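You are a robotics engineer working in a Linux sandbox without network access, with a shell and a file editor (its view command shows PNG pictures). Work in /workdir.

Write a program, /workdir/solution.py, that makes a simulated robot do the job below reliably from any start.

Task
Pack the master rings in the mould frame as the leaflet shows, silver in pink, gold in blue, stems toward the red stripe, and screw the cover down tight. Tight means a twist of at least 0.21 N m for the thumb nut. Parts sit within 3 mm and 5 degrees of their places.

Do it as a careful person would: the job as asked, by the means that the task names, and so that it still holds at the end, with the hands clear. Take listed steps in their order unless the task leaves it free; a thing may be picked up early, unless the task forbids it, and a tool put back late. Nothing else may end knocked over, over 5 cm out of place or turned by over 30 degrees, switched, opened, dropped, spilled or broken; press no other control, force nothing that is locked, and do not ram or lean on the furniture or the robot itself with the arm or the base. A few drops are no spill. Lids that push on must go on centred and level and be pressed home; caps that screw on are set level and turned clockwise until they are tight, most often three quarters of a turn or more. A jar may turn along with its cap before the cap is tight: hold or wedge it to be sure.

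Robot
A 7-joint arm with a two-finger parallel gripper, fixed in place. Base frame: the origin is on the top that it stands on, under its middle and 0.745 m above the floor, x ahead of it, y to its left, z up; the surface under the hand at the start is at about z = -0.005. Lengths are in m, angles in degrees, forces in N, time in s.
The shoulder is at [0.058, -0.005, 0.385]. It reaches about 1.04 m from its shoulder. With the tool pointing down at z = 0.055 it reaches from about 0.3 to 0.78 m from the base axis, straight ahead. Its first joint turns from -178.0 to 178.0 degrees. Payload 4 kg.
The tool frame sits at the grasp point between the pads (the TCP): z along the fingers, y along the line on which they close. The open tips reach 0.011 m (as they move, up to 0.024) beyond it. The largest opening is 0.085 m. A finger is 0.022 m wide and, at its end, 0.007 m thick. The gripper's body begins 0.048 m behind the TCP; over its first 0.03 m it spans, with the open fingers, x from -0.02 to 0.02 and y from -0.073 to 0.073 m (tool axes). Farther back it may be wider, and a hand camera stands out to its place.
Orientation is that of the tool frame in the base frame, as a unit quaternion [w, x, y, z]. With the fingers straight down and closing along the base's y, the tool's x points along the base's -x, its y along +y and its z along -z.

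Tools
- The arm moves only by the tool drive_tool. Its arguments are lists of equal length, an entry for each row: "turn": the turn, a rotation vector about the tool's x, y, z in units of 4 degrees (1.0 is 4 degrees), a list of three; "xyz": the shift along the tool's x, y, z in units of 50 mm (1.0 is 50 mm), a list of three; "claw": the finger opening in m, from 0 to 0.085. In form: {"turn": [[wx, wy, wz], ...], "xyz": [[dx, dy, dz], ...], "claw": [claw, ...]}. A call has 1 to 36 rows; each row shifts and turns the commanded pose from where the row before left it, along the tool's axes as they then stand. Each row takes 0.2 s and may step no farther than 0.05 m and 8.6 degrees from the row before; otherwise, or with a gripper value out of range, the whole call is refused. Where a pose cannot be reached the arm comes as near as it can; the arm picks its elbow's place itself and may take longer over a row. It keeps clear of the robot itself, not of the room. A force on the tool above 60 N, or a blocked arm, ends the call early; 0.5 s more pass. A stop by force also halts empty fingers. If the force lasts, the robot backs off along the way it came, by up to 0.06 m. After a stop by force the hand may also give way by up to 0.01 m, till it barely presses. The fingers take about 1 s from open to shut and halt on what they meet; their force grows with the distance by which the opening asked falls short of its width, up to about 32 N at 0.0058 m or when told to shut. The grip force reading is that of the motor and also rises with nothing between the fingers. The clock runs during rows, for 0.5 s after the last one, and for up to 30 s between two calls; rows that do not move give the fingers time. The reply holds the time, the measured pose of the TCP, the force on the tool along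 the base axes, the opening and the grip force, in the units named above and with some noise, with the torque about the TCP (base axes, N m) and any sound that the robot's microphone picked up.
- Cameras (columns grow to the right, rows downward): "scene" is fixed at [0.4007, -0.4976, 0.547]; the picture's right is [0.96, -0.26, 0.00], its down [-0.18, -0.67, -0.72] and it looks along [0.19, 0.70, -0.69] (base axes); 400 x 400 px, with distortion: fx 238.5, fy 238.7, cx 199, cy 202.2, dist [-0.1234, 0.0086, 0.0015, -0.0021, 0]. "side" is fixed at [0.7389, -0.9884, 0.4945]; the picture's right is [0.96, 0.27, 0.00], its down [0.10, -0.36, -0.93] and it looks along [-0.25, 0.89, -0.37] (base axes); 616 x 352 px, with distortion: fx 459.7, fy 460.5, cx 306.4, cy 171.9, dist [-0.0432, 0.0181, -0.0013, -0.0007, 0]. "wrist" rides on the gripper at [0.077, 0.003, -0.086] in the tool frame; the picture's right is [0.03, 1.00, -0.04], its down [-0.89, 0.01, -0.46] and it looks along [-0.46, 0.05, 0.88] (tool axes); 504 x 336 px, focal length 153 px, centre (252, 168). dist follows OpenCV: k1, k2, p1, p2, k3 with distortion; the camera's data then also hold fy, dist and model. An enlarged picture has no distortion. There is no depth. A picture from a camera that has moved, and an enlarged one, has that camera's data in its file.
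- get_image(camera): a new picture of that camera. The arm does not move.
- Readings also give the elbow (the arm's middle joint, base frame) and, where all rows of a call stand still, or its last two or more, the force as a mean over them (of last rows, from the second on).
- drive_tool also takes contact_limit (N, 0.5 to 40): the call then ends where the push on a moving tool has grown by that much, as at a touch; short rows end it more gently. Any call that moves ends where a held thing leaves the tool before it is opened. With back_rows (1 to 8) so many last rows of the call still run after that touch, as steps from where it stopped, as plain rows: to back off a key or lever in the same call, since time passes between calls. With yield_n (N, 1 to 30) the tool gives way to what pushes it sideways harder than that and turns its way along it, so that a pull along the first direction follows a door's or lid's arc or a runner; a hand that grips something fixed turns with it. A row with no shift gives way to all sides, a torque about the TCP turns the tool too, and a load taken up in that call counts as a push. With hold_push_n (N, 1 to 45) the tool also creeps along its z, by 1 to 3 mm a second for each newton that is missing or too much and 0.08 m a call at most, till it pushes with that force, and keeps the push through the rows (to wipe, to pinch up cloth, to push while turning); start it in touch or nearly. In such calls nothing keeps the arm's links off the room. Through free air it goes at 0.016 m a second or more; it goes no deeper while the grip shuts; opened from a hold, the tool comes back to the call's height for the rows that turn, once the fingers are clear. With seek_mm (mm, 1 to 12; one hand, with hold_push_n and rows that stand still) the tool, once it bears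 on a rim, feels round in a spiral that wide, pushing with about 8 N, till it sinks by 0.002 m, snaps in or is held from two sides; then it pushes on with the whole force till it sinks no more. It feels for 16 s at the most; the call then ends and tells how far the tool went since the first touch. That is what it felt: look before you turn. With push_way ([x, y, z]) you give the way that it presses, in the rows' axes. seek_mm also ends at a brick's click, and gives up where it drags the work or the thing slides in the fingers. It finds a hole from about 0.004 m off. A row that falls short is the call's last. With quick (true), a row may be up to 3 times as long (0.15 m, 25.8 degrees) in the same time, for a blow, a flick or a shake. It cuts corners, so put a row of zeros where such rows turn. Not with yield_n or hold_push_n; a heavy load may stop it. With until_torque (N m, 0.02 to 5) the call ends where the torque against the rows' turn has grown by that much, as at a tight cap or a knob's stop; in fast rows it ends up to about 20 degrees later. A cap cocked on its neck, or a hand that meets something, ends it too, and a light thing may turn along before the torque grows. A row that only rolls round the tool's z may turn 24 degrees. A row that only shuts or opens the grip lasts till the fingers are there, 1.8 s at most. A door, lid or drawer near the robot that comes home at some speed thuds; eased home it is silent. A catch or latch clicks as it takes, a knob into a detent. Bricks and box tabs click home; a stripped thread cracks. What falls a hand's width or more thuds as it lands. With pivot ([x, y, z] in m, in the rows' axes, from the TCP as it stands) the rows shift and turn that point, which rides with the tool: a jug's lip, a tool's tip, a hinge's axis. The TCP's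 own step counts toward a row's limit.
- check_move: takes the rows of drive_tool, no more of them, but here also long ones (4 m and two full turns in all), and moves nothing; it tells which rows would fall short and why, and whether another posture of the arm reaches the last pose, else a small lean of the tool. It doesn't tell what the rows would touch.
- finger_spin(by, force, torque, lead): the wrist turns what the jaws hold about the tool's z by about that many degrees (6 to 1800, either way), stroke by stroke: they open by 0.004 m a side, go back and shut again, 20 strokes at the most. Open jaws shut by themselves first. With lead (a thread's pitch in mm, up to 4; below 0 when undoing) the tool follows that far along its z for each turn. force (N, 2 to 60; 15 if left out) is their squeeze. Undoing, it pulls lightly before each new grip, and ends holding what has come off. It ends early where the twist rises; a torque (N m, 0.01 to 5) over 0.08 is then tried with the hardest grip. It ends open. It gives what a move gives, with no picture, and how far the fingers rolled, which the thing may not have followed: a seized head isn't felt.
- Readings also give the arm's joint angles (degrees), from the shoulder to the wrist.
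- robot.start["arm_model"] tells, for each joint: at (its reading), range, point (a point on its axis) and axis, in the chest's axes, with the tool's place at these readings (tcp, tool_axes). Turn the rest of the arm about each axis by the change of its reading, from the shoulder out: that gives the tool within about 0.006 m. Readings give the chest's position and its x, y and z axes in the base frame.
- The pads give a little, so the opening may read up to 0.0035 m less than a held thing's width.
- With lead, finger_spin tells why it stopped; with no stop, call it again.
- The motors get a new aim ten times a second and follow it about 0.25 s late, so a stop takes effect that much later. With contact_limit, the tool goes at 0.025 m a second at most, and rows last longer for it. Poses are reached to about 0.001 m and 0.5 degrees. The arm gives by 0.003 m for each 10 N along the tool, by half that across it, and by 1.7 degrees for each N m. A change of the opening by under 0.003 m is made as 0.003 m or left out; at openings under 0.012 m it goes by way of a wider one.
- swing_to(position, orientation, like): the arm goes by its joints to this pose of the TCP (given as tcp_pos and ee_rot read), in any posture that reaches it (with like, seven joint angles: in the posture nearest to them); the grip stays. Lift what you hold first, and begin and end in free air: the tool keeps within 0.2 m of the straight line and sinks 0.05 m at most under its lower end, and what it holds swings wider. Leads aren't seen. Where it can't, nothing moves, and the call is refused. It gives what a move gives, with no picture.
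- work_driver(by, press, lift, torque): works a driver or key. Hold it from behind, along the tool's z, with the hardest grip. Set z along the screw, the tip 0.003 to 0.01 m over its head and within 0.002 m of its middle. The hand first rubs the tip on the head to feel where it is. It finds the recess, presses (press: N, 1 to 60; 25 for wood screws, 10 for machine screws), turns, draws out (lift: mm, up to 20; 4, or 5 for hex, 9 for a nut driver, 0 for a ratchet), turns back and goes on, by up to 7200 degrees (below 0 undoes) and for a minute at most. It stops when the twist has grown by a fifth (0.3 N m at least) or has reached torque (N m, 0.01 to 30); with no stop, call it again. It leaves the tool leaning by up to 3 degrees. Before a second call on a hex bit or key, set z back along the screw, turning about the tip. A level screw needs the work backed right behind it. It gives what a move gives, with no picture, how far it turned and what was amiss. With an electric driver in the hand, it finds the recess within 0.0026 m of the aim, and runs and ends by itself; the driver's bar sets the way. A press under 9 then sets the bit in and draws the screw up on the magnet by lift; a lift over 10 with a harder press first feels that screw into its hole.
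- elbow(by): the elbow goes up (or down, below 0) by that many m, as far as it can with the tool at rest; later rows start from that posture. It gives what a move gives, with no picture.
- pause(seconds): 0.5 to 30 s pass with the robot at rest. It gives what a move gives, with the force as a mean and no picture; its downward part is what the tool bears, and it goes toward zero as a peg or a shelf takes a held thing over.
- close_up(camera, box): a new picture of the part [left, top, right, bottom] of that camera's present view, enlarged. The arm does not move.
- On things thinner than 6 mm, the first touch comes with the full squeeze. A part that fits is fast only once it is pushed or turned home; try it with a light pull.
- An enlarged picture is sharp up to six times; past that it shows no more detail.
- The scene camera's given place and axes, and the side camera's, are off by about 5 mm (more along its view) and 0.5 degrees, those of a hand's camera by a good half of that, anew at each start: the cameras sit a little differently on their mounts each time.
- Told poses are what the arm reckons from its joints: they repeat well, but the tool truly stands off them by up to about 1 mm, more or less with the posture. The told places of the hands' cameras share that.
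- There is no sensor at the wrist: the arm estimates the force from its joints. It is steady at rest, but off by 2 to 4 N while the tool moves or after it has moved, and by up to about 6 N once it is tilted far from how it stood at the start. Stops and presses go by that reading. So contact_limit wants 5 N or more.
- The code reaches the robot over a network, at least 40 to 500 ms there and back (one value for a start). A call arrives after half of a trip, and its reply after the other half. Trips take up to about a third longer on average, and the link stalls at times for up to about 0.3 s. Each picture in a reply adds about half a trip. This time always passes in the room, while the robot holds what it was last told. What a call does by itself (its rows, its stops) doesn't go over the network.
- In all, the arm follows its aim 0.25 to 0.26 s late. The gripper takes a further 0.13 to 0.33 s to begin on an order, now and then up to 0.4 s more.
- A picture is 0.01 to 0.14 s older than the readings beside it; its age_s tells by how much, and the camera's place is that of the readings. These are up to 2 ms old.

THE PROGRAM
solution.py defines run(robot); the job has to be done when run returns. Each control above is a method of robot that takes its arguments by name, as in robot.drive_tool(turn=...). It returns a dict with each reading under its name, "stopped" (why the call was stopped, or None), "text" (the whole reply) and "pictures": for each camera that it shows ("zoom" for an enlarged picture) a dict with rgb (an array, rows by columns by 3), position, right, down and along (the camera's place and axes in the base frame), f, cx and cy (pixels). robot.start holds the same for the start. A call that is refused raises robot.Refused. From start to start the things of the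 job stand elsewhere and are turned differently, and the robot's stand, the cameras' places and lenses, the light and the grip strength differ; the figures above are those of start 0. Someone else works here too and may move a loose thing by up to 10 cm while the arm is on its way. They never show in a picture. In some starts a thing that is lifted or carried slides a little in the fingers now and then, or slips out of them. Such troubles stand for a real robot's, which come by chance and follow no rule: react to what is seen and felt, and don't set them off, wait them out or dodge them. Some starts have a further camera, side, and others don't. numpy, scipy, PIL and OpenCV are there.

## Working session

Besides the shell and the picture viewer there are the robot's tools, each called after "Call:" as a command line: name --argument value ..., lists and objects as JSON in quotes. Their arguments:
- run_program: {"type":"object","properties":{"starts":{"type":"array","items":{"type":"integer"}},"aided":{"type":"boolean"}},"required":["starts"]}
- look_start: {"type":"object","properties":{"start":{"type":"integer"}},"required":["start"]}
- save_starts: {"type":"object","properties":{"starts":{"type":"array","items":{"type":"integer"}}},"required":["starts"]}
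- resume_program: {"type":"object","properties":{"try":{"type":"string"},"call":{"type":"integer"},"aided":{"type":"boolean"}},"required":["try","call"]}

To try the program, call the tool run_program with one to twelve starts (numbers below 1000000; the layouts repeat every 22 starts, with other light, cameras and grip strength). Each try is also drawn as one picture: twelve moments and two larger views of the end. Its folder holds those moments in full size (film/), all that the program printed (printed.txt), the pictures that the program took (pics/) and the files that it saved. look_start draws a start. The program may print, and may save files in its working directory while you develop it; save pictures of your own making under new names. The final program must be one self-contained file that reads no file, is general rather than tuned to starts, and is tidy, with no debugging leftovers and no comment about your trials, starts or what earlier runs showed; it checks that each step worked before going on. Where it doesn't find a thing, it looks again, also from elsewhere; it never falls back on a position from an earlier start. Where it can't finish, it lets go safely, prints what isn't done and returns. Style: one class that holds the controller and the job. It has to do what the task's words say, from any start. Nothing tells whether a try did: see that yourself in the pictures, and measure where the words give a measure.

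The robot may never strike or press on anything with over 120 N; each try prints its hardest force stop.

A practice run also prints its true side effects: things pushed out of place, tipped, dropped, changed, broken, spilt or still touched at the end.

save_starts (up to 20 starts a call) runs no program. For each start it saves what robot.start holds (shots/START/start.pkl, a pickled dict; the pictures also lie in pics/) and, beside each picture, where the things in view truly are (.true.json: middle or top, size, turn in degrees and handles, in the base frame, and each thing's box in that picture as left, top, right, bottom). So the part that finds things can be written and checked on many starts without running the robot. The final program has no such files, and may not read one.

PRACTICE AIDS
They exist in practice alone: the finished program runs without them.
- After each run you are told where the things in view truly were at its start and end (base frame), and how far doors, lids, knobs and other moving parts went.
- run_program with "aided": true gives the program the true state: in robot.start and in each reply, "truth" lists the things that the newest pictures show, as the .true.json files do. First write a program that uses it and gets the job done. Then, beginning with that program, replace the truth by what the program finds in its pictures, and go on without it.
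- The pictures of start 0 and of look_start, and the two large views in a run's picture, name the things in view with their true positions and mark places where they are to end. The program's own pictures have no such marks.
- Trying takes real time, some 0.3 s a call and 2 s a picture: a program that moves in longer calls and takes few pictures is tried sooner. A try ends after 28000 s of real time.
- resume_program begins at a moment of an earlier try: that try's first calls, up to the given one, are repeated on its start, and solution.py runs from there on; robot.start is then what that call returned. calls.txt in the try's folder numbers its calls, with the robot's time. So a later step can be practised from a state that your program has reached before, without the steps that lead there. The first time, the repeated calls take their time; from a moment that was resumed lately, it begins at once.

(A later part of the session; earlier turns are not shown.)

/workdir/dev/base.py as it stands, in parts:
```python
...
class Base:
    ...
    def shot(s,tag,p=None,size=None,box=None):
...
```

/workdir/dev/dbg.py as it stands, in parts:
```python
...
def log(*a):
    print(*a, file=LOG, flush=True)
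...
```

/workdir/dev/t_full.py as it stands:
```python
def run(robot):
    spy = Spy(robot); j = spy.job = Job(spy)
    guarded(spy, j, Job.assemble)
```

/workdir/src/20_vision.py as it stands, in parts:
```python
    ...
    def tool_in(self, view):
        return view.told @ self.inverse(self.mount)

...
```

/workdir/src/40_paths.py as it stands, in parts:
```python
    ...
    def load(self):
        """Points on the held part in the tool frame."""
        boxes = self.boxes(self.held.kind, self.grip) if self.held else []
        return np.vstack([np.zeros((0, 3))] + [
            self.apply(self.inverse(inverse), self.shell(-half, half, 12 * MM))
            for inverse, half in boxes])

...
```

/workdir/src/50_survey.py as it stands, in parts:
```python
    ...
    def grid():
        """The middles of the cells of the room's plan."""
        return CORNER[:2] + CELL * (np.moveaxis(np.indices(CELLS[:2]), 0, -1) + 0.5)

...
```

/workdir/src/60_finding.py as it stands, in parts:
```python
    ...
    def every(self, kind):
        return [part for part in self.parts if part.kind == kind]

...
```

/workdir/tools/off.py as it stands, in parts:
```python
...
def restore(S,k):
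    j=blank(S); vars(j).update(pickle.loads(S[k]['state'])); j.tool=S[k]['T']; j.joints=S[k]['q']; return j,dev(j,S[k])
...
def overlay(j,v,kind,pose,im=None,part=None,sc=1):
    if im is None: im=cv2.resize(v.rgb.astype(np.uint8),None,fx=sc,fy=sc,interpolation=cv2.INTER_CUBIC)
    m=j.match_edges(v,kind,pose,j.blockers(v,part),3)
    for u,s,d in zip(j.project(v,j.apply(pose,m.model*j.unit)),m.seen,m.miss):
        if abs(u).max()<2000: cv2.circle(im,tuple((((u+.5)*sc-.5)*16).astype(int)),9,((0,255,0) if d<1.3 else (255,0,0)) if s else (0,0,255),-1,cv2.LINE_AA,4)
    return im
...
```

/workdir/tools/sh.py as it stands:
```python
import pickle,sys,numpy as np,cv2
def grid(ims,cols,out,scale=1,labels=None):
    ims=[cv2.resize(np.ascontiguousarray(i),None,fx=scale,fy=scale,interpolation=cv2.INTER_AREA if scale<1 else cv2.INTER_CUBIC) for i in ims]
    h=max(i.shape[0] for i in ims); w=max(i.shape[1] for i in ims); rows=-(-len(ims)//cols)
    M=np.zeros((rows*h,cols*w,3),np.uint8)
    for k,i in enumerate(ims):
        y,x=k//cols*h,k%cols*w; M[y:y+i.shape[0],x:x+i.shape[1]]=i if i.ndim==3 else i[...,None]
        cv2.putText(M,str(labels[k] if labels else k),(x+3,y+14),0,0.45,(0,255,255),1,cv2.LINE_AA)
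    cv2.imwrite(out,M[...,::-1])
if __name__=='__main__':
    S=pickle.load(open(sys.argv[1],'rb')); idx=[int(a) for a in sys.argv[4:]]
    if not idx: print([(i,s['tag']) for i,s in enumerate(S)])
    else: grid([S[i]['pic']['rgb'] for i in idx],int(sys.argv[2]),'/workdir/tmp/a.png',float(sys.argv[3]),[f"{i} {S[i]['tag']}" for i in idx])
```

Call:
run_program --starts '[22,27,29]' --aided true

```text
start 22: the program ran to its end; ended at 1781 s after 1111 calls; force stops 0; side effects: none; picture: runs/019_start22/film.png
truly, at the start (base frame, m): mould clamp base middle [0.333, -0.129, 0.021], turned 57.0 degrees; double mould frame middle [0.199, 0.033, 0.004], turned -42.0 degrees; cover plate middle [0.525, -0.29, 0.007], turned 144.0 degrees; guide pin middle [0.578, -0.128, 0.017], turned 161.0 degrees; rubber bed middle [0.401, 0.32, 0.0], turned 49.0 degrees; master ring middle [0.486, 0.031, 0.019], turned -97.0 degrees; rubber pad middle [0.367, 0.132, 0.01], turned -42.0 degrees; guide pin middle [0.591, -0.163, 0.017], turned 65.0 degrees; rubber bed middle [0.262, 0.193, 0.0], turned -40.0 degrees; master ring middle [0.486, 0.091, 0.019], turned -91.0 degrees; rubber pad middle [0.862, -0.219, 0.01], turned -15.0 degrees; thumb nut middle [0.531, -0.06, 0.002], turned 24.0 degrees; thumb nut middle [0.715, -0.237, 0.002], turned 33.0 degrees; ring rest middle [0.5, 0.06, 0.008], turned -91.0 degrees; leaflet middle [0.648, 0.156, 0.13], turned -44.0 degrees; pin block middle [0.6, -0.185, 0.002], turned -69.0 degrees
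truly, at the end (base frame, m): mould clamp base middle [0.332, -0.129, 0.021], turned 57.0 degrees; double mould frame middle [0.332, -0.129, 0.017], turned -123.0 degrees; cover plate middle [0.332, -0.129, 0.038], turned -123.0 degrees; guide pin middle [0.302, -0.11, 0.019], turned 27.0 degrees; rubber bed middle [0.316, -0.154, 0.013], turned 57.0 degrees; master ring middle [0.317, -0.155, 0.016], turned 57.0 degrees; rubber pad middle [0.316, -0.154, 0.022], turned -123.0 degrees; guide pin middle [0.362, -0.148, 0.019], turned 27.0 degrees; rubber bed middle [0.349, -0.103, 0.013], turned 57.0 degrees; master ring middle [0.351, -0.105, 0.016], turned 58.0 degrees; rubber pad middle [0.349, -0.103, 0.022], turned -123.0 degrees; thumb nut middle [0.372, -0.068, 0.04], turned 166.0 degrees; thumb nut middle [0.293, -0.191, 0.037], turned 70.0 degrees; pin block middle [0.6, -0.185, 0.002], turned -69.0 degrees; ring rest middle [0.499, 0.06, 0.008], turned -91.0 degrees; wooden block middle [0.368, 0.131, 0.001], turned -42.0 degrees
real 1826 cpu 129

start 27: the program ran to its end; ended at 825 s after 568 calls; force stops 0; side effects: mould master0 is still touched; picture: runs/019_start27/film.png
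truly, at the start (base frame, m): mould clamp base middle [0.334, -0.14, 0.024], turned -156.0 degrees; double mould frame middle [0.503, -0.396, 0.007], turned 78.0 degrees; cover plate middle [0.222, 0.093, 0.01], turned 111.0 degrees; guide pin middle [0.542, -0.203, 0.02], turned -129.0 degrees; rubber bed middle [0.148, 0.298, 0.003], turned -154.0 degrees; master ring middle [0.408, 0.024, 0.02], turned -27.0 degrees; rubber pad middle [0.365, 0.217, 0.012], turned -81.0 degrees; guide pin middle [0.561, -0.235, 0.02], turned 63.0 degrees; rubber bed middle [0.307, 0.301, 0.003], turned 133.0 degrees; master ring middle [0.457, -0.001, 0.02], turned -37.0 degrees; rubber pad middle [0.721, -0.375, 0.012], turned -67.0 degrees; thumb nut middle [0.63, -0.439, 0.005], turned -180.0 degrees; thumb nut middle [0.739, -0.228, 0.005], turned -82.0 degrees; wooden block middle [0.365, 0.217, 0.003], turned -81.0 degrees; talc jar middle [0.415, 0.478, 0.045], turned -29.0 degrees; ring rest middle [0.44, 0.024, 0.009], turned -27.0 degrees
truly, at the end (base frame, m): mould clamp base middle [0.334, -0.14, 0.024], turned -156.0 degrees; double mould frame middle [0.334, -0.14, 0.02], turned 23.0 degrees; cover plate middle [0.222, 0.093, 0.01], turned 111.0 degrees; guide pin middle [0.348, -0.172, 0.022], turned -163.0 degrees; rubber bed middle [0.362, -0.128, 0.016], turned -157.0 degrees; master ring middle [0.391, -0.137, 0.217], turned 153.0 degrees; rubber pad middle [0.365, 0.217, 0.012], turned -81.0 degrees; guide pin middle [0.32, -0.107, 0.022], turned 41.0 degrees; rubber bed middle [0.306, -0.153, 0.016], turned -157.0 degrees; master ring middle [0.457, -0.001, 0.02], turned -37.0 degrees; rubber pad middle [0.721, -0.375, 0.012], turned -67.0 degrees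; thumb nut middle [0.63, -0.439, 0.005], turned -180.0 degrees; thumb nut middle [0.739, -0.228, 0.005], turned -82.0 degrees; ring rest middle [0.44, 0.024, 0.009], turned -27.0 degrees; pin block middle [0.573, -0.255, 0.005], turned -60.0 degrees; leaflet middle [0.651, 0.091, 0.134], turned -54.0 degrees
FAILED Trouble('the ring does not go in')
real 666 cpu 109

start 29: the program ran to its end; ended at 1215 s after 852 calls; force stops 0; side effects: mould cover is still touched; picture: runs/019_start29/film.png
truly, at the start (base frame, m): mould clamp base middle [0.427, 0.146, 0.02], turned -100.0 degrees; double mould frame middle [0.239, 0.135, 0.003], turned 1.0 degrees; cover plate middle [0.656, 0.11, 0.006], turned -19.0 degrees; guide pin middle [0.601, 0.242, 0.016], turned 153.0 degrees; rubber bed middle [0.034, 0.448, -0.001], turned 88.0 degrees; master ring middle [0.417, 0.374, 0.017], turned 5.0 degrees; rubber pad middle [0.062, 0.302, 0.009], turned -3.0 degrees; guide pin middle [0.639, 0.248, 0.016], turned 175.0 degrees; rubber bed middle [0.134, 0.393, -0.001], turned -95.0 degrees; master ring middle [0.355, 0.371, 0.017], turned -4.0 degrees; rubber pad middle [0.729, 0.42, 0.009], turned 10.0 degrees; thumb nut middle [0.816, 0.234, 0.001], turned 92.0 degrees; thumb nut middle [0.536, 0.334, 0.001], turned -88.0 degrees; ring rest middle [0.386, 0.386, 0.006], turned 5.0 degrees; pin block middle [0.662, 0.252, 0.001], turned 9.0 degrees; leaflet middle [0.429, 0.536, 0.133], turned 4.0 degrees
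truly, at the end (base frame, m): mould clamp base middle [0.427, 0.147, 0.02], turned -100.0 degrees; double mould frame middle [0.427, 0.147, 0.016], turned 80.0 degrees; cover plate middle [0.379, 0.317, 0.2], turned 81.0 degrees; guide pin middle [0.462, 0.14, 0.018], turned 170.0 degrees; rubber bed middle [0.432, 0.176, 0.013], turned -100.0 degrees; master ring middle [0.43, 0.177, 0.015], turned -100.0 degrees; rubber pad middle [0.432, 0.176, 0.021], turned -100.0 degrees; guide pin middle [0.391, 0.153, 0.018], turned -160.0 degrees; rubber bed middle [0.421, 0.116, 0.013], turned -100.0 degrees; master ring middle [0.419, 0.117, 0.015], turned -101.0 degrees; rubber pad middle [0.415, 0.123, 0.028], turned -100.0 degrees; thumb nut middle [0.816, 0.234, 0.001], turned 92.0 degrees; thumb nut middle [0.536, 0.334, 0.001], turned -88.0 degrees; ring rest middle [0.393, 0.386, 0.006], turned 5.0 degrees; leaflet middle [0.429, 0.536, 0.133], turned 4.0 degrees; pin block middle [0.662, 0.252, 0.001], turned 9.0 degrees
FAILED Trouble('the cover does not go in')
real 986 cpu 134
```

```bash
cd /workdir && cat > tools/dg.sh <<'EOF'
#!/bin/bash
# dg.sh run 'pattern' [from-pattern]
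sed -n "/${3:-.}/,\$p" /workdir/runs/$1/log.txt | grep -E "$2" | sed -E 's/ cpu 0\..//; s/^DBG //; s/assemble\///; s/install\///; s/ +/ /g; s/\[ /[/g; s/ \]/]/g' | cut -c1-${W:-170}
EOF
chmod +x tools/dg.sh; tools/dg.sh 019_start22 "DBG (choose|lowered|seated|probe|TROUBLE|calib)|NONE|False|REFUSED"; echo; tools/dg.sh 019_start22 "tighten |stroke [a-z]" | sed -E 's/q \[[^]]*\]//' | grep -E "until|stroke" | tail -22
```

```text
probe 1.02
calibrate True unit 0.9641 table -4.43 corr [2.27 -0. -4.81] [-0.25 0.19 0.13] [332.92 -129.61 8.1] 57.4
sight pin None r0.08266176567733508 NONE
sight pin None r0.08266176567733508 NONE
sight pin None r0.08266176567733508 NONE
sight pin None r0.08266176567733508 NONE
choose_hold pin yaw 0 tilt 5
lowered pin [0. 0.33 -0.14] [0.07 -0.01 0.02] [0. 0. 0.]
seated pin [0.07 0.03 0.06] [0. 0. -0.] True
choose_hold pin yaw 0 tilt 0
lowered pin [-0.34 -0.13 -0.62] [0.03 0.11 -0.08] [0. 0. 0.]
seated pin [0.15 0.17 -0.08] [0. 0. -0.] True
choose_hold frame yaw -90 tilt -25
lowered frame [-0.29 -0.35 -0.41] [-0.04 -0.27 -0.03] [0. 0. 0.]
seated frame [0.26 0.75 -0.29] [0. 0. 0.1] True
choose_hold bed NONE
choose_hold bed yaw 98 tilt -10 cpu 2.2
choose_hold bed yaw 90 tilt -5
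close_in bed False [395.52 322.06 6.9] 53.9
choose_hold bed yaw 90 tilt -5
lowered bed [-0.73 0.23 -9.97] [0.1 0.05 -0.07] [0. 0. 0.]
probe -0.54
probe bed -0.0005350337492713575
seated bed [0.41 0.36 0.55] [0. 0. -0.17] True
choose_hold bed yaw 90 tilt 0
lowered bed [0.8 -0.03 -9.7] [0. 0.19 -0.07] [0. 0. 0.]
probe -0.39
probe bed -0.0003898624479634488
seated bed [-0.26 -1.36 1.11] [0. 0. -0.13] True
choose_hold ring yaw -90 tilt 0
lowered ring [0.17 0.19 -4.23] [0.14 0.04 -0.19] [0. 0. 0.]
seated ring [-0.04 -0.32 0.59] [0. 0. 14.4] True
choose_hold ring yaw -90 tilt 0
lowered ring [-0.14 0.22 -4.78] [-0.11 0.05 -0.12] [0. 0. 0.]
seated ring [-1.25 0.64 3.35] [0. 0. 3.18] True
choose_hold pad yaw -90 tilt 0
lowered pad [0.14 0.13 -2.66] [-0.07 -0.19 0.06] [0. 0. 0.]
probe -0.30
probe pad -0.0002999284929328938
seated pad [-0.26 -0.16 1.86] [0. 0. 0.38] True
choose_hold pad NONE
choose_hold pad yaw 180 tilt 25
choose_hold pad yaw -90 tilt 0
lowered pad [-0.46 -0.16 -2.91] [0.03 0.04 0.17] [0. 0. 0.]
probe -0.64
probe pad -0.0006389271994202278
seated pad [0.71 -0.45 0.88] [0. 0. 0.09] True
choose_hold cover yaw 75 tilt 0
lowered cover [-0.33 0.49 -0.78] [-0.01 -0.13 -0.08] [0. 0. 0.]
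seated cover [0.24 -0.34 0.05] [0. 0. -0.01] True
choose_hold nut yaw 0 tilt 0
sight nut None r0.02 NONE
sight nut None r0.02 NONE
choose_hold nut yaw 0 tilt 0
lowered nut [1.09 -0.38 -0.81] [0.22 -0.27 -0.09] [0. 0. 0.]
seated nut [0.38 0.67 0.12] [0. 0. 0.] True
choose_hold nut yaw 0 tilt 0
lowered nut [0.8 -0.04 -0.26] [-0.1 0.15 -0.27] [0. 0. 0.]
seated nut [0.81 0.21 -0.1] [0. 0. -0.] True

#996 t1451.5 tighten 36 {'until_torque': 0.3} [372.3 -67.9 62.2]  F [-1.2, 0.5, 0.6] M [-0.07, -0.13, 0.18] gap 28.1 36.4 stopped in row 19: th
stroke time: 1451.5
#1054 t1536.6 tighten 36 {'until_torque': 0.3} [293.9 -190.3 68.3]  F [1.3, 3.1, 1.8] M [0.1, -0.11, 0.0] gap 27.2 37.0 
#1055 t1540.4 tighten 16 {'until_torque': 0.3} [293.8 -190.4 68.]  F [3.0, 2.2, 2.2] M [0.09, -0.13, -0.05] gap 27.2 36.8 
#1060 t1562.7 tighten 36 {'until_torque': 0.3} [293.7 -190.9 66.8]  F [2.0, 0.1, 0.0] M [-0.21, -0.03, -0.01] gap 28.1 36.9 
#1061 t1567.3 tighten 16 {'until_torque': 0.3} [293.5 -190.6 66.7]  F [3.5, -2.4, -0.6] M [0.08, -0.09, 0.09] gap 28.1 37.0 
#1066 t1590.6 tighten 36 {'until_torque': 0.3} [293.8 -190.3 65.6]  F [2.3, 3.2, 0.1] M [0.18, 0.03, 0.12] gap 28.1 36.7 
#1067 t1594.3 tighten 16 {'until_torque': 0.3} [294.1 -190.5 65.3]  F [4.0, 3.8, -0.3] M [0.18, 0.04, 0.09] gap 28.1 36.5 
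#1072 t1617.1 tighten 36 {'until_torque': 0.3} [293.7 -190.7 65.4]  F [3.3, 2.6, -0.2] M [-0.44, 0.14, 0.11] gap 27.2 36.3 
#1073 t1620.9 tighten 16 {'until_torque': 0.3} [293.6 -190.7 65.2]  F [3.3, 1.9, 0.4] M [-0.1, -0.01, 0.09] gap 27.2 36.7 
#1078 t1644.8 tighten 36 {'until_torque': 0.3} [293.7 -190.4 63.7]  F [-2.1, 3.4, 0.2] M [-0.11, -0.09, 0.01] gap 28.1 37.1 
#1079 t1648.6 tighten 16 {'until_torque': 0.3} [294.1 -190.6 63.4]  F [-0.1, 2.9, -0.6] M [0.08, 0.17, 0.17] gap 28.1 36.8 
#1084 t1671.1 tighten 36 {'until_torque': 0.3} [293.7 -190.3 63.5]  F [1.1, 3.2, -0.3] M [0.1, -0.1, 0.07] gap 28.1 36.9 
#1085 t1674.9 tighten 16 {'until_torque': 0.3} [293.9 -190.6 63.3]  F [4.2, 2.3, 0.3] M [0.39, -0.2, 0.15] gap 28.1 37.4 
#1090 t1698.9 tighten 36 {'until_torque': 0.3} [293.7 -191. 63.1]  F [1.0, -0.4, -4.1] M [-0.05, -0.05, 0.06] gap 27.2 37.2 
#1091 t1702.7 tighten 16 {'until_torque': 0.3} [293.5 -190.7 62.9]  F [2.7, -1.8, -3.0] M [0.01, 0.07, 0.06] gap 27.2 36.5 
#1096 t1726.1 tighten 36 {'until_torque': 0.3} [293.8 -190.7 61.9]  F [-0.8, 0.5, -0.5] M [0.14, 0.1, 0.01] gap 28.1 36.4 
#1097 t1729.9 tighten 16 {'until_torque': 0.3} [293.7 -190.5 61.8]  F [3.4, -2.3, 0.8] M [0.03, 0.23, 0.04] gap 28.1 36.8 
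#1102 t1752.1 tighten 36 {'until_torque': 0.3} [293.9 -190.9 60.6]  F [3.6, -1.6, 0.4] M [-0.08, 0.15, 0.02] gap 28.1 36.2 
#1103 t1756.1 tighten 16 {'until_torque': 0.3} [293.9 -190.5 60.4]  F [4.0, -3.0, 0.2] M [0.12, -0.01, 0.02] gap 28.1 36.5 
#1108 t1776.7 tighten 36 {'until_torque': 0.3} [293.7 -190.7 60.5]  F [2.1, 1.1, -1.6] M [0.08, 0.13, -0.22] gap 27.2 36.6 stopped in row 24: th
stroke time: 1776.7
```

```bash
cd /workdir && tools/dg.sh 019_start27 "DBG" "choose_hold ring" | head -16; echo; tools/dg.sh 019_start29 "DBG (choose|lowered|seated|probe|TROUBLE|calib|grip)|NONE|False|REFUSED" "choose_hold ring" | head -40
```

```text
choose_hold ring yaw 90 tilt 0
sight ring silver r0.015 [414.2 36.54 21.03] -27.1 [1. 1.]
sight ring silver r0.015 [414.03 36.1 21.57] -27.3 [1. 1.]
measure ring [414.14 36.39 22.06] -27.3 like 1.00
close_in ring True [414.14 36.37 22.06] -27.3
grip ring [0.13 0.28 -0.11] [-0. -0.55 -0.01] [0.51 1.]
sight bed pink r0.015 [361.38 -128.07 22.31] -156.7 [0.76 1. 1.]
sight bed pink r0.015 NONE
close_in bed False [361.38 -128.07 22.31] -156.7
sight base None r0.02 [333.89 -139.41 10.08] -156.2 [0.84 1. nan 0.79]
sight base None r0.02 [333.45 -139.8 9.94] -156.4 [0.72 0.54 nan 0.96]
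measure base [333.74 -139.65 9.99] -156.3 like 1.00
grip ring [0.06 0.26 0.07] [0.05 -0. 1.42] [0.55 1.]
sight bed pink r0.015 [361.51 -127.91 22.08] -156.7 [0.7 1. 1.]
sight bed pink r0.015 NONE
close_in bed False [361.51 -127.91 22.08] -156.7

choose_hold ring yaw -90 tilt -5
grip ring [0.66 0.05 0.17] [-0.03 -0.01 -0.2] [0.2 1.]
grip ring [0.31 -0.31 0.22] [-0.05 0.09 0.63] [0.57 1.]
lowered ring [-0.21 -0.16 -4.73] [-0.06 0.02 -0.12] [0. 0. 0.]
sight ring silver r0.01 NONE
seated ring [0.3 -0.65 0.46] [0. 0. -5.81] True
choose_hold ring yaw -90 tilt -5
choose_hold ring yaw -90 tilt -5
grip ring [0.87 -0.06 0.04] [-0.01 -0.64 -0.18] [0.12 0.83]
grip ring [0.43 -0.28 0.46] [-0.08 0.61 0.49] [0.75 1.]
lowered ring [-0.19 0.44 -5.04] [-0. -0.04 0.2] [0. 0. 0.]
seated ring [-0.42 1.15 -1.02] [0. 0. 6.05] True
choose_hold pad yaw -90 tilt 0
grip pad [0.54 -0.21 -0.] [0.03 0.08 -0.38] [1.]
grip pad [0.28 -0.03 0.17] [-0.01 0.08 0.03] [1.]
lowered pad [0.22 0.1 -3.44] [-0.14 -0.28 -0.03] [0. 0. 0.]
probe -0.26
probe pad -0.00025592816734796436
seated pad [-0.63 -1.34 8.58] [0. 0. 0.08] False
choose_hold pad NONE
choose_hold pad yaw 82 tilt 35
#634 swing_to REFUSED fetch/set_aside/travel/swing it found no way there; nothing moved [105. 3. 0. 121. 36. 29. -58.]
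choose_hold pad yaw 90 tilt 0
grip pad [0.35 -0.16 -0.26] [-0.02 -0.46 -0.08] [0.86]
close_in frame False [429.22 145.04 30.62] 79.5
grip pad [0.92 -0.16 0.15] [-0.06 0.12 0.29] [0.97]
grip pad [0.21 0.01 -0.15] [-0.06 0.03 0.06] [0.97]
lowered pad [-0.26 0.15 -2.89] [0.1 -0.21 -0.] [0. 0. 0.]
probe 8.09
probe pad 0.008092445169006722
seated pad [0.15 -3.58 1.21] [0. 0. 0.34] True
choose_hold cover yaw 75 tilt 0
grip cover [0.17 -0.35 0.02] [-0.03 -0.2 0.21] [1. 0.91]
grip cover [-0.05 0.04 -0.03] [0.01 0.12 0.04] [1. 0.86]
lowered cover [1.23 -0.77 -12.56] [-0.08 0.16 0.04] [0. 0. 0.]
lowered cover [0.23 0.13 -18.37] [0.37 0.06 0.05] [0. 0. 0.]
lowered cover [-0.25 0.04 -17.57] [0.17 0.23 0.16] [0. 0. 0.]
lowered cover [0.17 0.04 -17.67] [0.07 -0.22 0.05] [-0. 0. 0.]
lowered cover [-0.13 0.07 -17.47] [0.2 -0.14 0.05] [0. 0. 0.]
lowered cover [0.55 -0.56 -17.27] [0.34 -0.05 0.16] [0. -0. 0.]
```

```bash
cd /workdir && grep -A16 "stroke time: 1451" runs/019_start22/log.txt | grep -vE "^(chest|elbow|tcp|ee_rot|joint a)" | cut -c1-260; grep -E "^#(99[7-9]|1109|1110) " runs/019_start22/log.txt | cut -c1-200; tools/dg.sh 019_start22 "tighten [0-9]" | sed -E 's/\{.*\}/U/; s/q \[[^]]* ([-0-9]+)\]/j7 \1/' | sed -n '1,4p;24,34p' | cut -c1-120; cat > tools/show.py <<'EOF'
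# show.py cols scale run:shot[:kind] ...   overlays the job's belief for held part / given kind
import sys; sys.path.insert(0,'/workdir/tools')
from off import *
C={}; ims=[]; lab=[]
for a in sys.argv[3:]:
    a=a.split(':')
    if a[0]: run=a[0]
    if run not in C: C={run:pickle.load(open(glob.glob(f'/workdir/runs/{run}')[0]+'/shots.pkl','rb'))}
    S=C[run]; j,v=restore(S,int(a[1])); sc=float(sys.argv[2]); im=cv2.resize(v.rgb.astype(np.uint8),None,fx=sc,fy=sc,interpolation=cv2.INTER_CUBIC if sc>1 else cv2.INTER_AREA)
    for kind in a[2:]:
        if kind=='held': overlay(j,v,j.held.kind,j.tool_in(v)@j.grip,im,j.held,sc)
        for p in j.every(kind):
            if p is not j.held: overlay(j,v,kind,p.pose,im,p,sc)
    ims.append(im); lab.append(run[-2:]+':'+a[1])
grid(ims,int(sys.argv[1]),'/workdir/tmp/a.png',1,lab)
EOF
for r in 22 27 29; do echo == $r; grep -B1 -E "DBG (sight.*NONE|grip ring|seated ring)" runs/019_start$r/log.txt | grep -oE "shot [0-9]+|DBG [a-z]+ [a-z]+" | tr '\n' ' ' | sed 's/DBG //g' | cut -c1-600; done
```

```text
DBG stroke time: 1451.5
ft_force: [-1.2, 0.5, 0.6]
moment: [-0.07, -0.13, 0.18]
finger_gap: 0.0281
finger_force: 36.4
joints allow a turn about the tool's z of: [290.0, -210.0]
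stopped in row 19: the torque grew by the amount asked; the commanded pose is now the measured one  None
#997 t1452.5 assemble/tighten/rest 0 {'seconds': 0.5} [372.3 -67.9  62.2] q [ -4  45  12 132 -64  10 104] F [-0.6, 0.5, 0.7] M [-0.07, -0.12, 0.17] gap 28.1 37.0 
#998 t1453.9 assemble/tighten/set_claw 2  [372.3 -67.9  62.2] q [ -4  45  12 132 -64  10 104] F [-0.3, 0.6, 0.7] M [-0.06, -0.12, 0.18] gap 35.3 0.0 
#999 t1455.5 assemble/tighten 5  [372.3 -67.9  97.4] q [  5  40  24 132 -55  18  96] F [1.3, -0.3, -1.0] M [0.1, 0.19, -0.03] gap 35.3 0.1 
DBG choose_hold nut yaw 0 tilt 0 cpu 0.0
#997 t1452.5 assemble/tighten/rest 0 {'seconds': 0.5} [372.3 -67.9  62.2] q [ -4  45  12 132 -64  10 104] F [-0.6, 0.5, 0.7] M [-0.07, -0.12, 0.17] gap 28.1 37.0 
#998 t1453.9 assemble/tighten/set_claw 2  [372.3 -67.9  62.2] q [ -4  45  12 132 -64  10 104] F [-0.3, 0.6, 0.7] M [-0.06, -0.12, 0.18] gap 35.3 0.0 
#999 t1455.5 assemble/tighten 5  [372.3 -67.9  97.4] q [  5  40  24 132 -55  18  96] F [1.3, -0.3, -1.0] M [0.1, 0.19, -0.03] gap 35.3 0.1 
#1109 t1777.8 assemble/tighten/rest 0 {'seconds': 0.5} [ 293.6 -190.7   60.5] q [-33  45   9 135 -81   7 101] F [1.2, 0.1, -1.4] M [0.33, 0.03, -0.06] gap 27.2 36.4 
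#1110 t1779.2 assemble/tighten/set_claw 2  [ 293.6 -190.7   60.5] q [-33  45   9 135 -81   7 101] F [0.9, -0.5, -1.6] M [0.14, 0.12, 0.01] gap 35.3 0.0 
#960 t1290.8 tighten 36 U [372.5 -68.1 67.8] j7 25 F [5.1, 1.4, 0.1] M [0.03, 0.25, 0.02] gap 28.1 36.5 
#961 t1294.5 tighten 16 U [372.3 -68. 67.5] j7 -52 F [1.8, 1.4, 1.2] M [0.11, -0.18, -0.01] gap 28.1 36.8 
#963 t1304.2 tighten 36 [372.3 -67.7 67.4] j7 103 F [0.3, 0.1, -1.5] M [-0.03, 0.04, -0.01] gap 35.3 0.0 
#964 t1308.0 tighten 16 [372.2 -67.9 67.1] j7 141 F [0.7, -0.4, 0.8] M [0.13, 0.12, 0.0] gap 35.3 0.0 
#994 t1443.8 tighten 16 [372.4 -68.1 62.5] j7 146 F [0.5, 0.5, -1.0] M [0.03, -0.03, -0.11] gap 34.7 0.1 
#996 t1451.5 tighten 36 U [372.3 -67.9 62.2] j7 104 F [-1.2, 0.5, 0.6] M [-0.07, -0.13, 0.18] gap 28.1 36.4 stopped in r
#999 t1455.5 tighten 5 [372.3 -67.9 97.4] j7 96 F [1.3, -0.3, -1.0] M [0.1, 0.19, -0.03] gap 35.3 0.1 
#1054 t1536.6 tighten 36 U [293.9 -190.3 68.3] j7 30 F [1.3, 3.1, 1.8] M [0.1, -0.11, 0.0] gap 27.2 37.0 
#1055 t1540.4 tighten 16 U [293.8 -190.4 68.] j7 -46 F [3.0, 2.2, 2.2] M [0.09, -0.13, -0.05] gap 27.2 36.8 
#1057 t1549.5 tighten 36 [294. -191.5 67.5] j7 94 F [-0.2, -0.2, -0.8] M [-0.01, 0.03, 0.03] gap 35.3 0.1 
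#1058 t1553.3 tighten 16 [292.9 -190.5 67.4] j7 130 F [1.0, 0.2, 1.3] M [0.02, 0.12, 0.05] gap 35.3 0.0 
#1060 t1562.7 tighten 36 U [293.7 -190.9 66.8] j7 30 F [2.0, 0.1, 0.0] M [-0.21, -0.03, -0.01] gap 28.1 36.9 
#1061 t1567.3 tighten 16 U [293.5 -190.6 66.7] j7 -45 F [3.5, -2.4, -0.6] M [0.08, -0.09, 0.09] gap 28.1 37.0 
#1063 t1576.4 tighten 36 [293.5 -190.5 66.3] j7 84 F [0.8, 0.7, -0.7] M [-0.02, 0.14, 0.04] gap 34.7 0.1 
#1064 t1580.2 tighten 16 [292.9 -190.9 66.1] j7 121 F [0.4, -0.1, 0.4] M [0.12, 0.09, -0.07] gap 34.7 0.1 
== 22
shot 90 sight pin shot 91 sight pin shot 92 sight pin shot 93 sight pin shot 201 grip ring shot 204 grip ring measure ring seated ring shot 209 grip ring shot 212 grip ring measure ring seated ring shot 243 sight nut shot 244 sight nut 
== 27
shot 134 grip ring shot 136 sight bed shot 139 grip ring shot 141 sight bed shot 144 grip ring shot 146 sight bed shot 147 sight base shot 150 grip ring shot 152 sight bed shot 153 sight base shot 156 grip ring shot 158 sight bed shot 159 sight base 
== 29
shot 90 sight pin shot 135 grip ring shot 138 grip ring shot 139 sight ring measure ring seated ring shot 148 grip ring shot 151 grip ring measure ring seated ring shot 184 sight base shot 185 sight base shot 193 sight base shot 194 sight base shot 198 sight base 
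```

```bash
cd /workdir && python3 tools/show.py 3 1 019_start22:90:block :201:held :204:held :206 :243:nut 019_start27:136:bed 019_start29:135:held :148 :151
```

```text
(no output)
```

View /workdir/tmp/a.png

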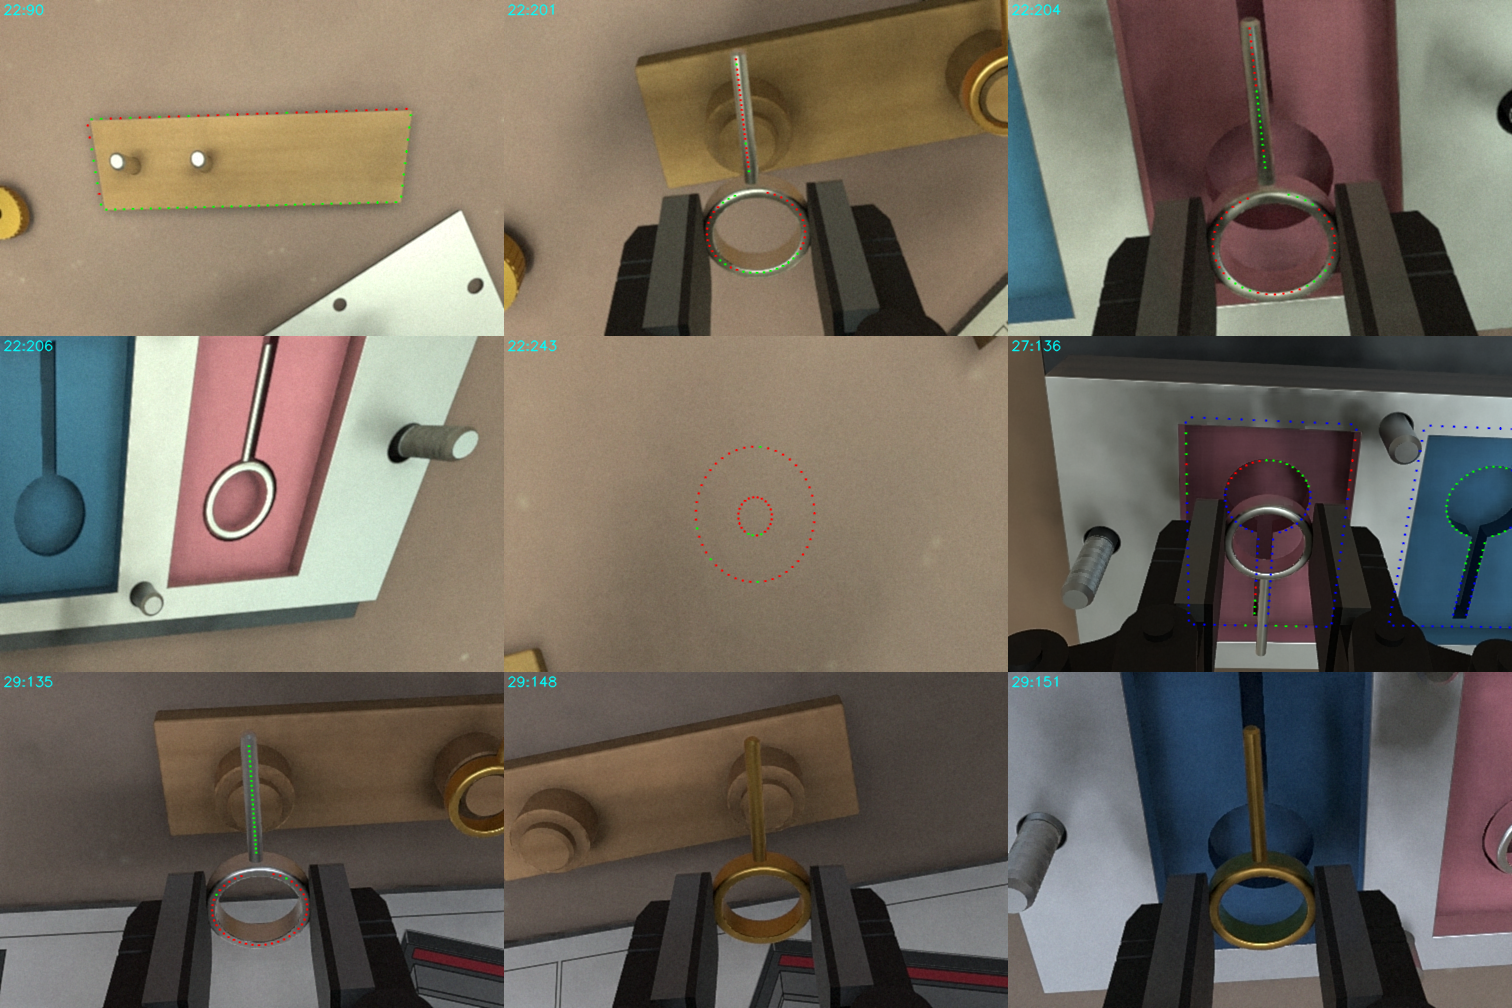

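```bash
cd /workdir && W=150 tools/dg.sh 019_start29 "pick( |/feel|/set_claw)|close_in ring" "choose_hold ring" | head -16 | sed -E 's/M \[[^]]*\]//'; echo;  W=150 tools/dg.sh 019_start29 "place/(feel|release)|probe/feel|pick/set_claw" "choose_hold pad yaw 90" | head -8; grep -A12 "probe pad 0.008" runs/019_start29/log.txt | grep -o "shot [0-9]*"; grep -B14 "lowered pad \[-0.26" runs/019_start29/log.txt | grep -o "shot [0-9]*"
```

```text
#475 t662.7 fetch/pick/set_claw 2 [420.7 221.5 127.2] q [31 47 3 95 -6 53 -96] F [-2.8, -0.8, -1.0]  gap 29.3 0.0 
close_in ring True [415.64 388.41 19.14] 5.3
#484 t672.5 fetch/pick/feel 2 {'contact_limit': 7} [415.1 387.6 40.1] q [46 56 0 94 -8 27 -123] F [-1.6, 0.3, 1.1]  gap 29.3 0.0 
#485 t674.1 fetch/pick/set_claw 2 [415.8 387. 40.1] q [45 56 0 94 -8 28 -123] F [-1.8, 0.6, 0.8]  gap 21.6 39.3 
#486 t675.7 fetch/pick 5 [414.8 388.2 75.3] q [46 52 1 94 -9 32 -122] F [-0.2, -0.9, -1.6]  gap 21.6 38.5 
#514 t721.9 fetch/pick/set_claw 2 [407.1 49.4 116.2] q [7 36 -1 125 1 19 106] F [0.5, 0.0, -0.7]  gap 29.5 0.1 
close_in ring True [355.67 384.09 20.27] -4.6
#525 t744.4 fetch/pick/feel 3 {'contact_limit': 7} [355.9 384.3 41.6] q [52 53 1 103 -10 20 -136] F [-0.9, -1.8, 1.1]  gap 29.5 0
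#526 t746.1 fetch/pick/set_claw 2 [356.3 384.6 43.9] q [51 53 1 103 -10 20 -135] F [-1.6, 0.6, 4.4]  gap 0.0 28.6 
#527 t748.1 fetch/pick/set_claw 2 [356.2 384.3 44.] q [51 53 1 103 -11 21 -135] F [-1.0, 0.3, -0.2]  gap 30.0 0.0 
#528 t749.5 fetch/pick 4 [355.1 382.3 78.3] q [51 48 2 104 -11 24 -135] F [-1.6, 0.6, 0.5]  gap 30.0 0.0 
#539 t763.7 fetch/pick/set_claw 2 [365. 387.1 117.2] q [51 46 0 97 0 37 -45] F [0.9, -1.0, 0.1]  gap 30.0 0.1 
close_in ring True [364.43 383.59 20.44] -4.2
#548 t776.2 fetch/pick/feel 2 {'contact_limit': 7} [363.9 382.2 41.5] q [50 53 0 102 -10 21 -134] F [1.1, 0.3, -0.3]  gap 30.0 0.0
#549 t778.0 fetch/pick/set_claw 2 [363.9 382.1 41.6] q [49 53 0 103 -10 20 -134] F [0.0, 0.2, -0.4]  gap 21.1 38.9 
#550 t779.6 fetch/pick 5 [364.9 383.7 76.4] q [51 49 2 102 -10 25 -135] F [-0.4, -1.8, 1.9]  gap 21.1 39.2 

#641 t926.9 fetch/pick/set_claw 2 [31.8 441.7 55.9] q [71 72 -46 135 136 73 -146] F [0.8, -1.8, -1.4] M [0.32, 0.34, -0.15] gap 55.2 0.1 
#654 t945.2 fetch/pick/set_claw 2 [35.5 462.8 19.2] q [80 58 -20 102 41 27 -49] F [-0.4, 0.2, 1.3] M [-0.1, 0.1, 0.08] gap 43.7 8.1 
#692 t996.0 place/feel 5 {'contact_limit': 7} [429.5 123.6 47.2] q [18 49 0 118 -2 13 -26] F [0.6, -0.1, 1.9] M [0.01, 0.15, 0.06] gap 43.2 6.9 stoppe
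#693 t997.4 place/release/set_claw 2 [430.4 123.4 46.2] q [18 49 0 118 -2 13 -26] F [0.9, 0.9, -0.6] M [-0.1, 0.19, 0.12] gap 48.0 0.1 
#694 t999.0 place/release 5 [429.6 123. 81.9] q [19 44 1 118 -2 18 -26] F [0.3, -0.6, -0.8] M [0.14, 0.05, -0.05] gap 48.0 0.1 
#697 t1004.1 probe/feel 10 {'contact_limit': 12} [420.5 125.3 62.] q [20 46 1 119 -2 14 -27] F [1.2, -0.8, 2.5] M [0.13, 0.18, 0.15] gap 0.0 31.5 
#698 t1006.8 probe/feel 26 {'contact_limit': 6} [420.8 125.4 57.1] q [20 47 1 119 -2 14 -27] F [0.9, -1.2, 4.1] M [0.16, 0.37, 0.1] gap 0.0 31.1 stopp
#709 t1019.5 fetch/pick/set_claw 2 [419.1 128. 121.9] q [19 37 -1 119 1 24 -46] F [-1.3, 0.7, 1.5] M [-0.25, -0.01, -0.03] gap 34.8 0.1 
shot 173
shot 174
```

```bash
cd /workdir && sed -n '/^#654 /,/^#692 /p' runs/019_start29/log.txt | grep -E "shot|DBG" | sed 's/assemble.install.//' | cut -c1-110; python3 tools/show.py 3 1 019_start29:166:held :167:frame :168:frame :170:frame :171:frame :173
```

```text
#656 shot 166 place/check_grip/look
DBG grip pad [ 0.35 -0.16 -0.26] [-0.02 -0.46 -0.08] [0.86]
#661 shot 167 place/close_in/sight/look
DBG sight frame None r0.015 [427.   145.99  26.37] 80.0 [ 1. nan  1.  1.] cpu 0.0
#663 shot 168 place/close_in/sight/look
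DBG sight frame None r0.015 [429.21 145.03  27.69] 80.0 [1.   0.89 1.   1.  ] cpu 0.0
DBG measure frame [428.92 145.26  30.62] 79.9 like 0.00 cpu 0.0
DBG close_in frame False [429.22 145.04  30.62] 79.5 cpu 0.5
#668 shot 169 place/find_again/inspect/sight/look
DBG sight base None r0.02 [426.64 146.22   6.88] -100.3 [0.46 1.    nan 0.92] cpu 0.1
#673 shot 170 place/find_again/inspect/sight/look
DBG sight base None r0.02 [426.73 147.02   6.61] -100.1 [0.78 1.    nan 0.96] cpu 0.1
DBG measure base [426.64 146.4    6.86] -100.2 like 1.00 cpu 0.0
#674 shot 171 place/check_grip/look
DBG grip pad [ 0.92 -0.16  0.15] [-0.06  0.12  0.29] [0.97]
#679 shot 172 place/close_in/sight/look
DBG sight frame None r0.015 [427.05 146.03  25.51] 80.0 [ 1. nan  1.  1.] cpu 0.1
#684 shot 173 place/close_in/sight/look
DBG sight frame None r0.015 [426.92 146.04  25.09] 80.0 [1. 1. 1. 1.] cpu 0.0
DBG measure frame [426.99 145.99  25.2 ] 80.0 like 1.00 cpu 0.0
DBG close_in frame True [426.96 145.99  25.2 ] 80.0 cpu 0.5
#685 shot 174 place/check_grip/look
DBG grip pad [ 0.21  0.01 -0.15] [-0.06  0.03  0.06] [0.97]
```

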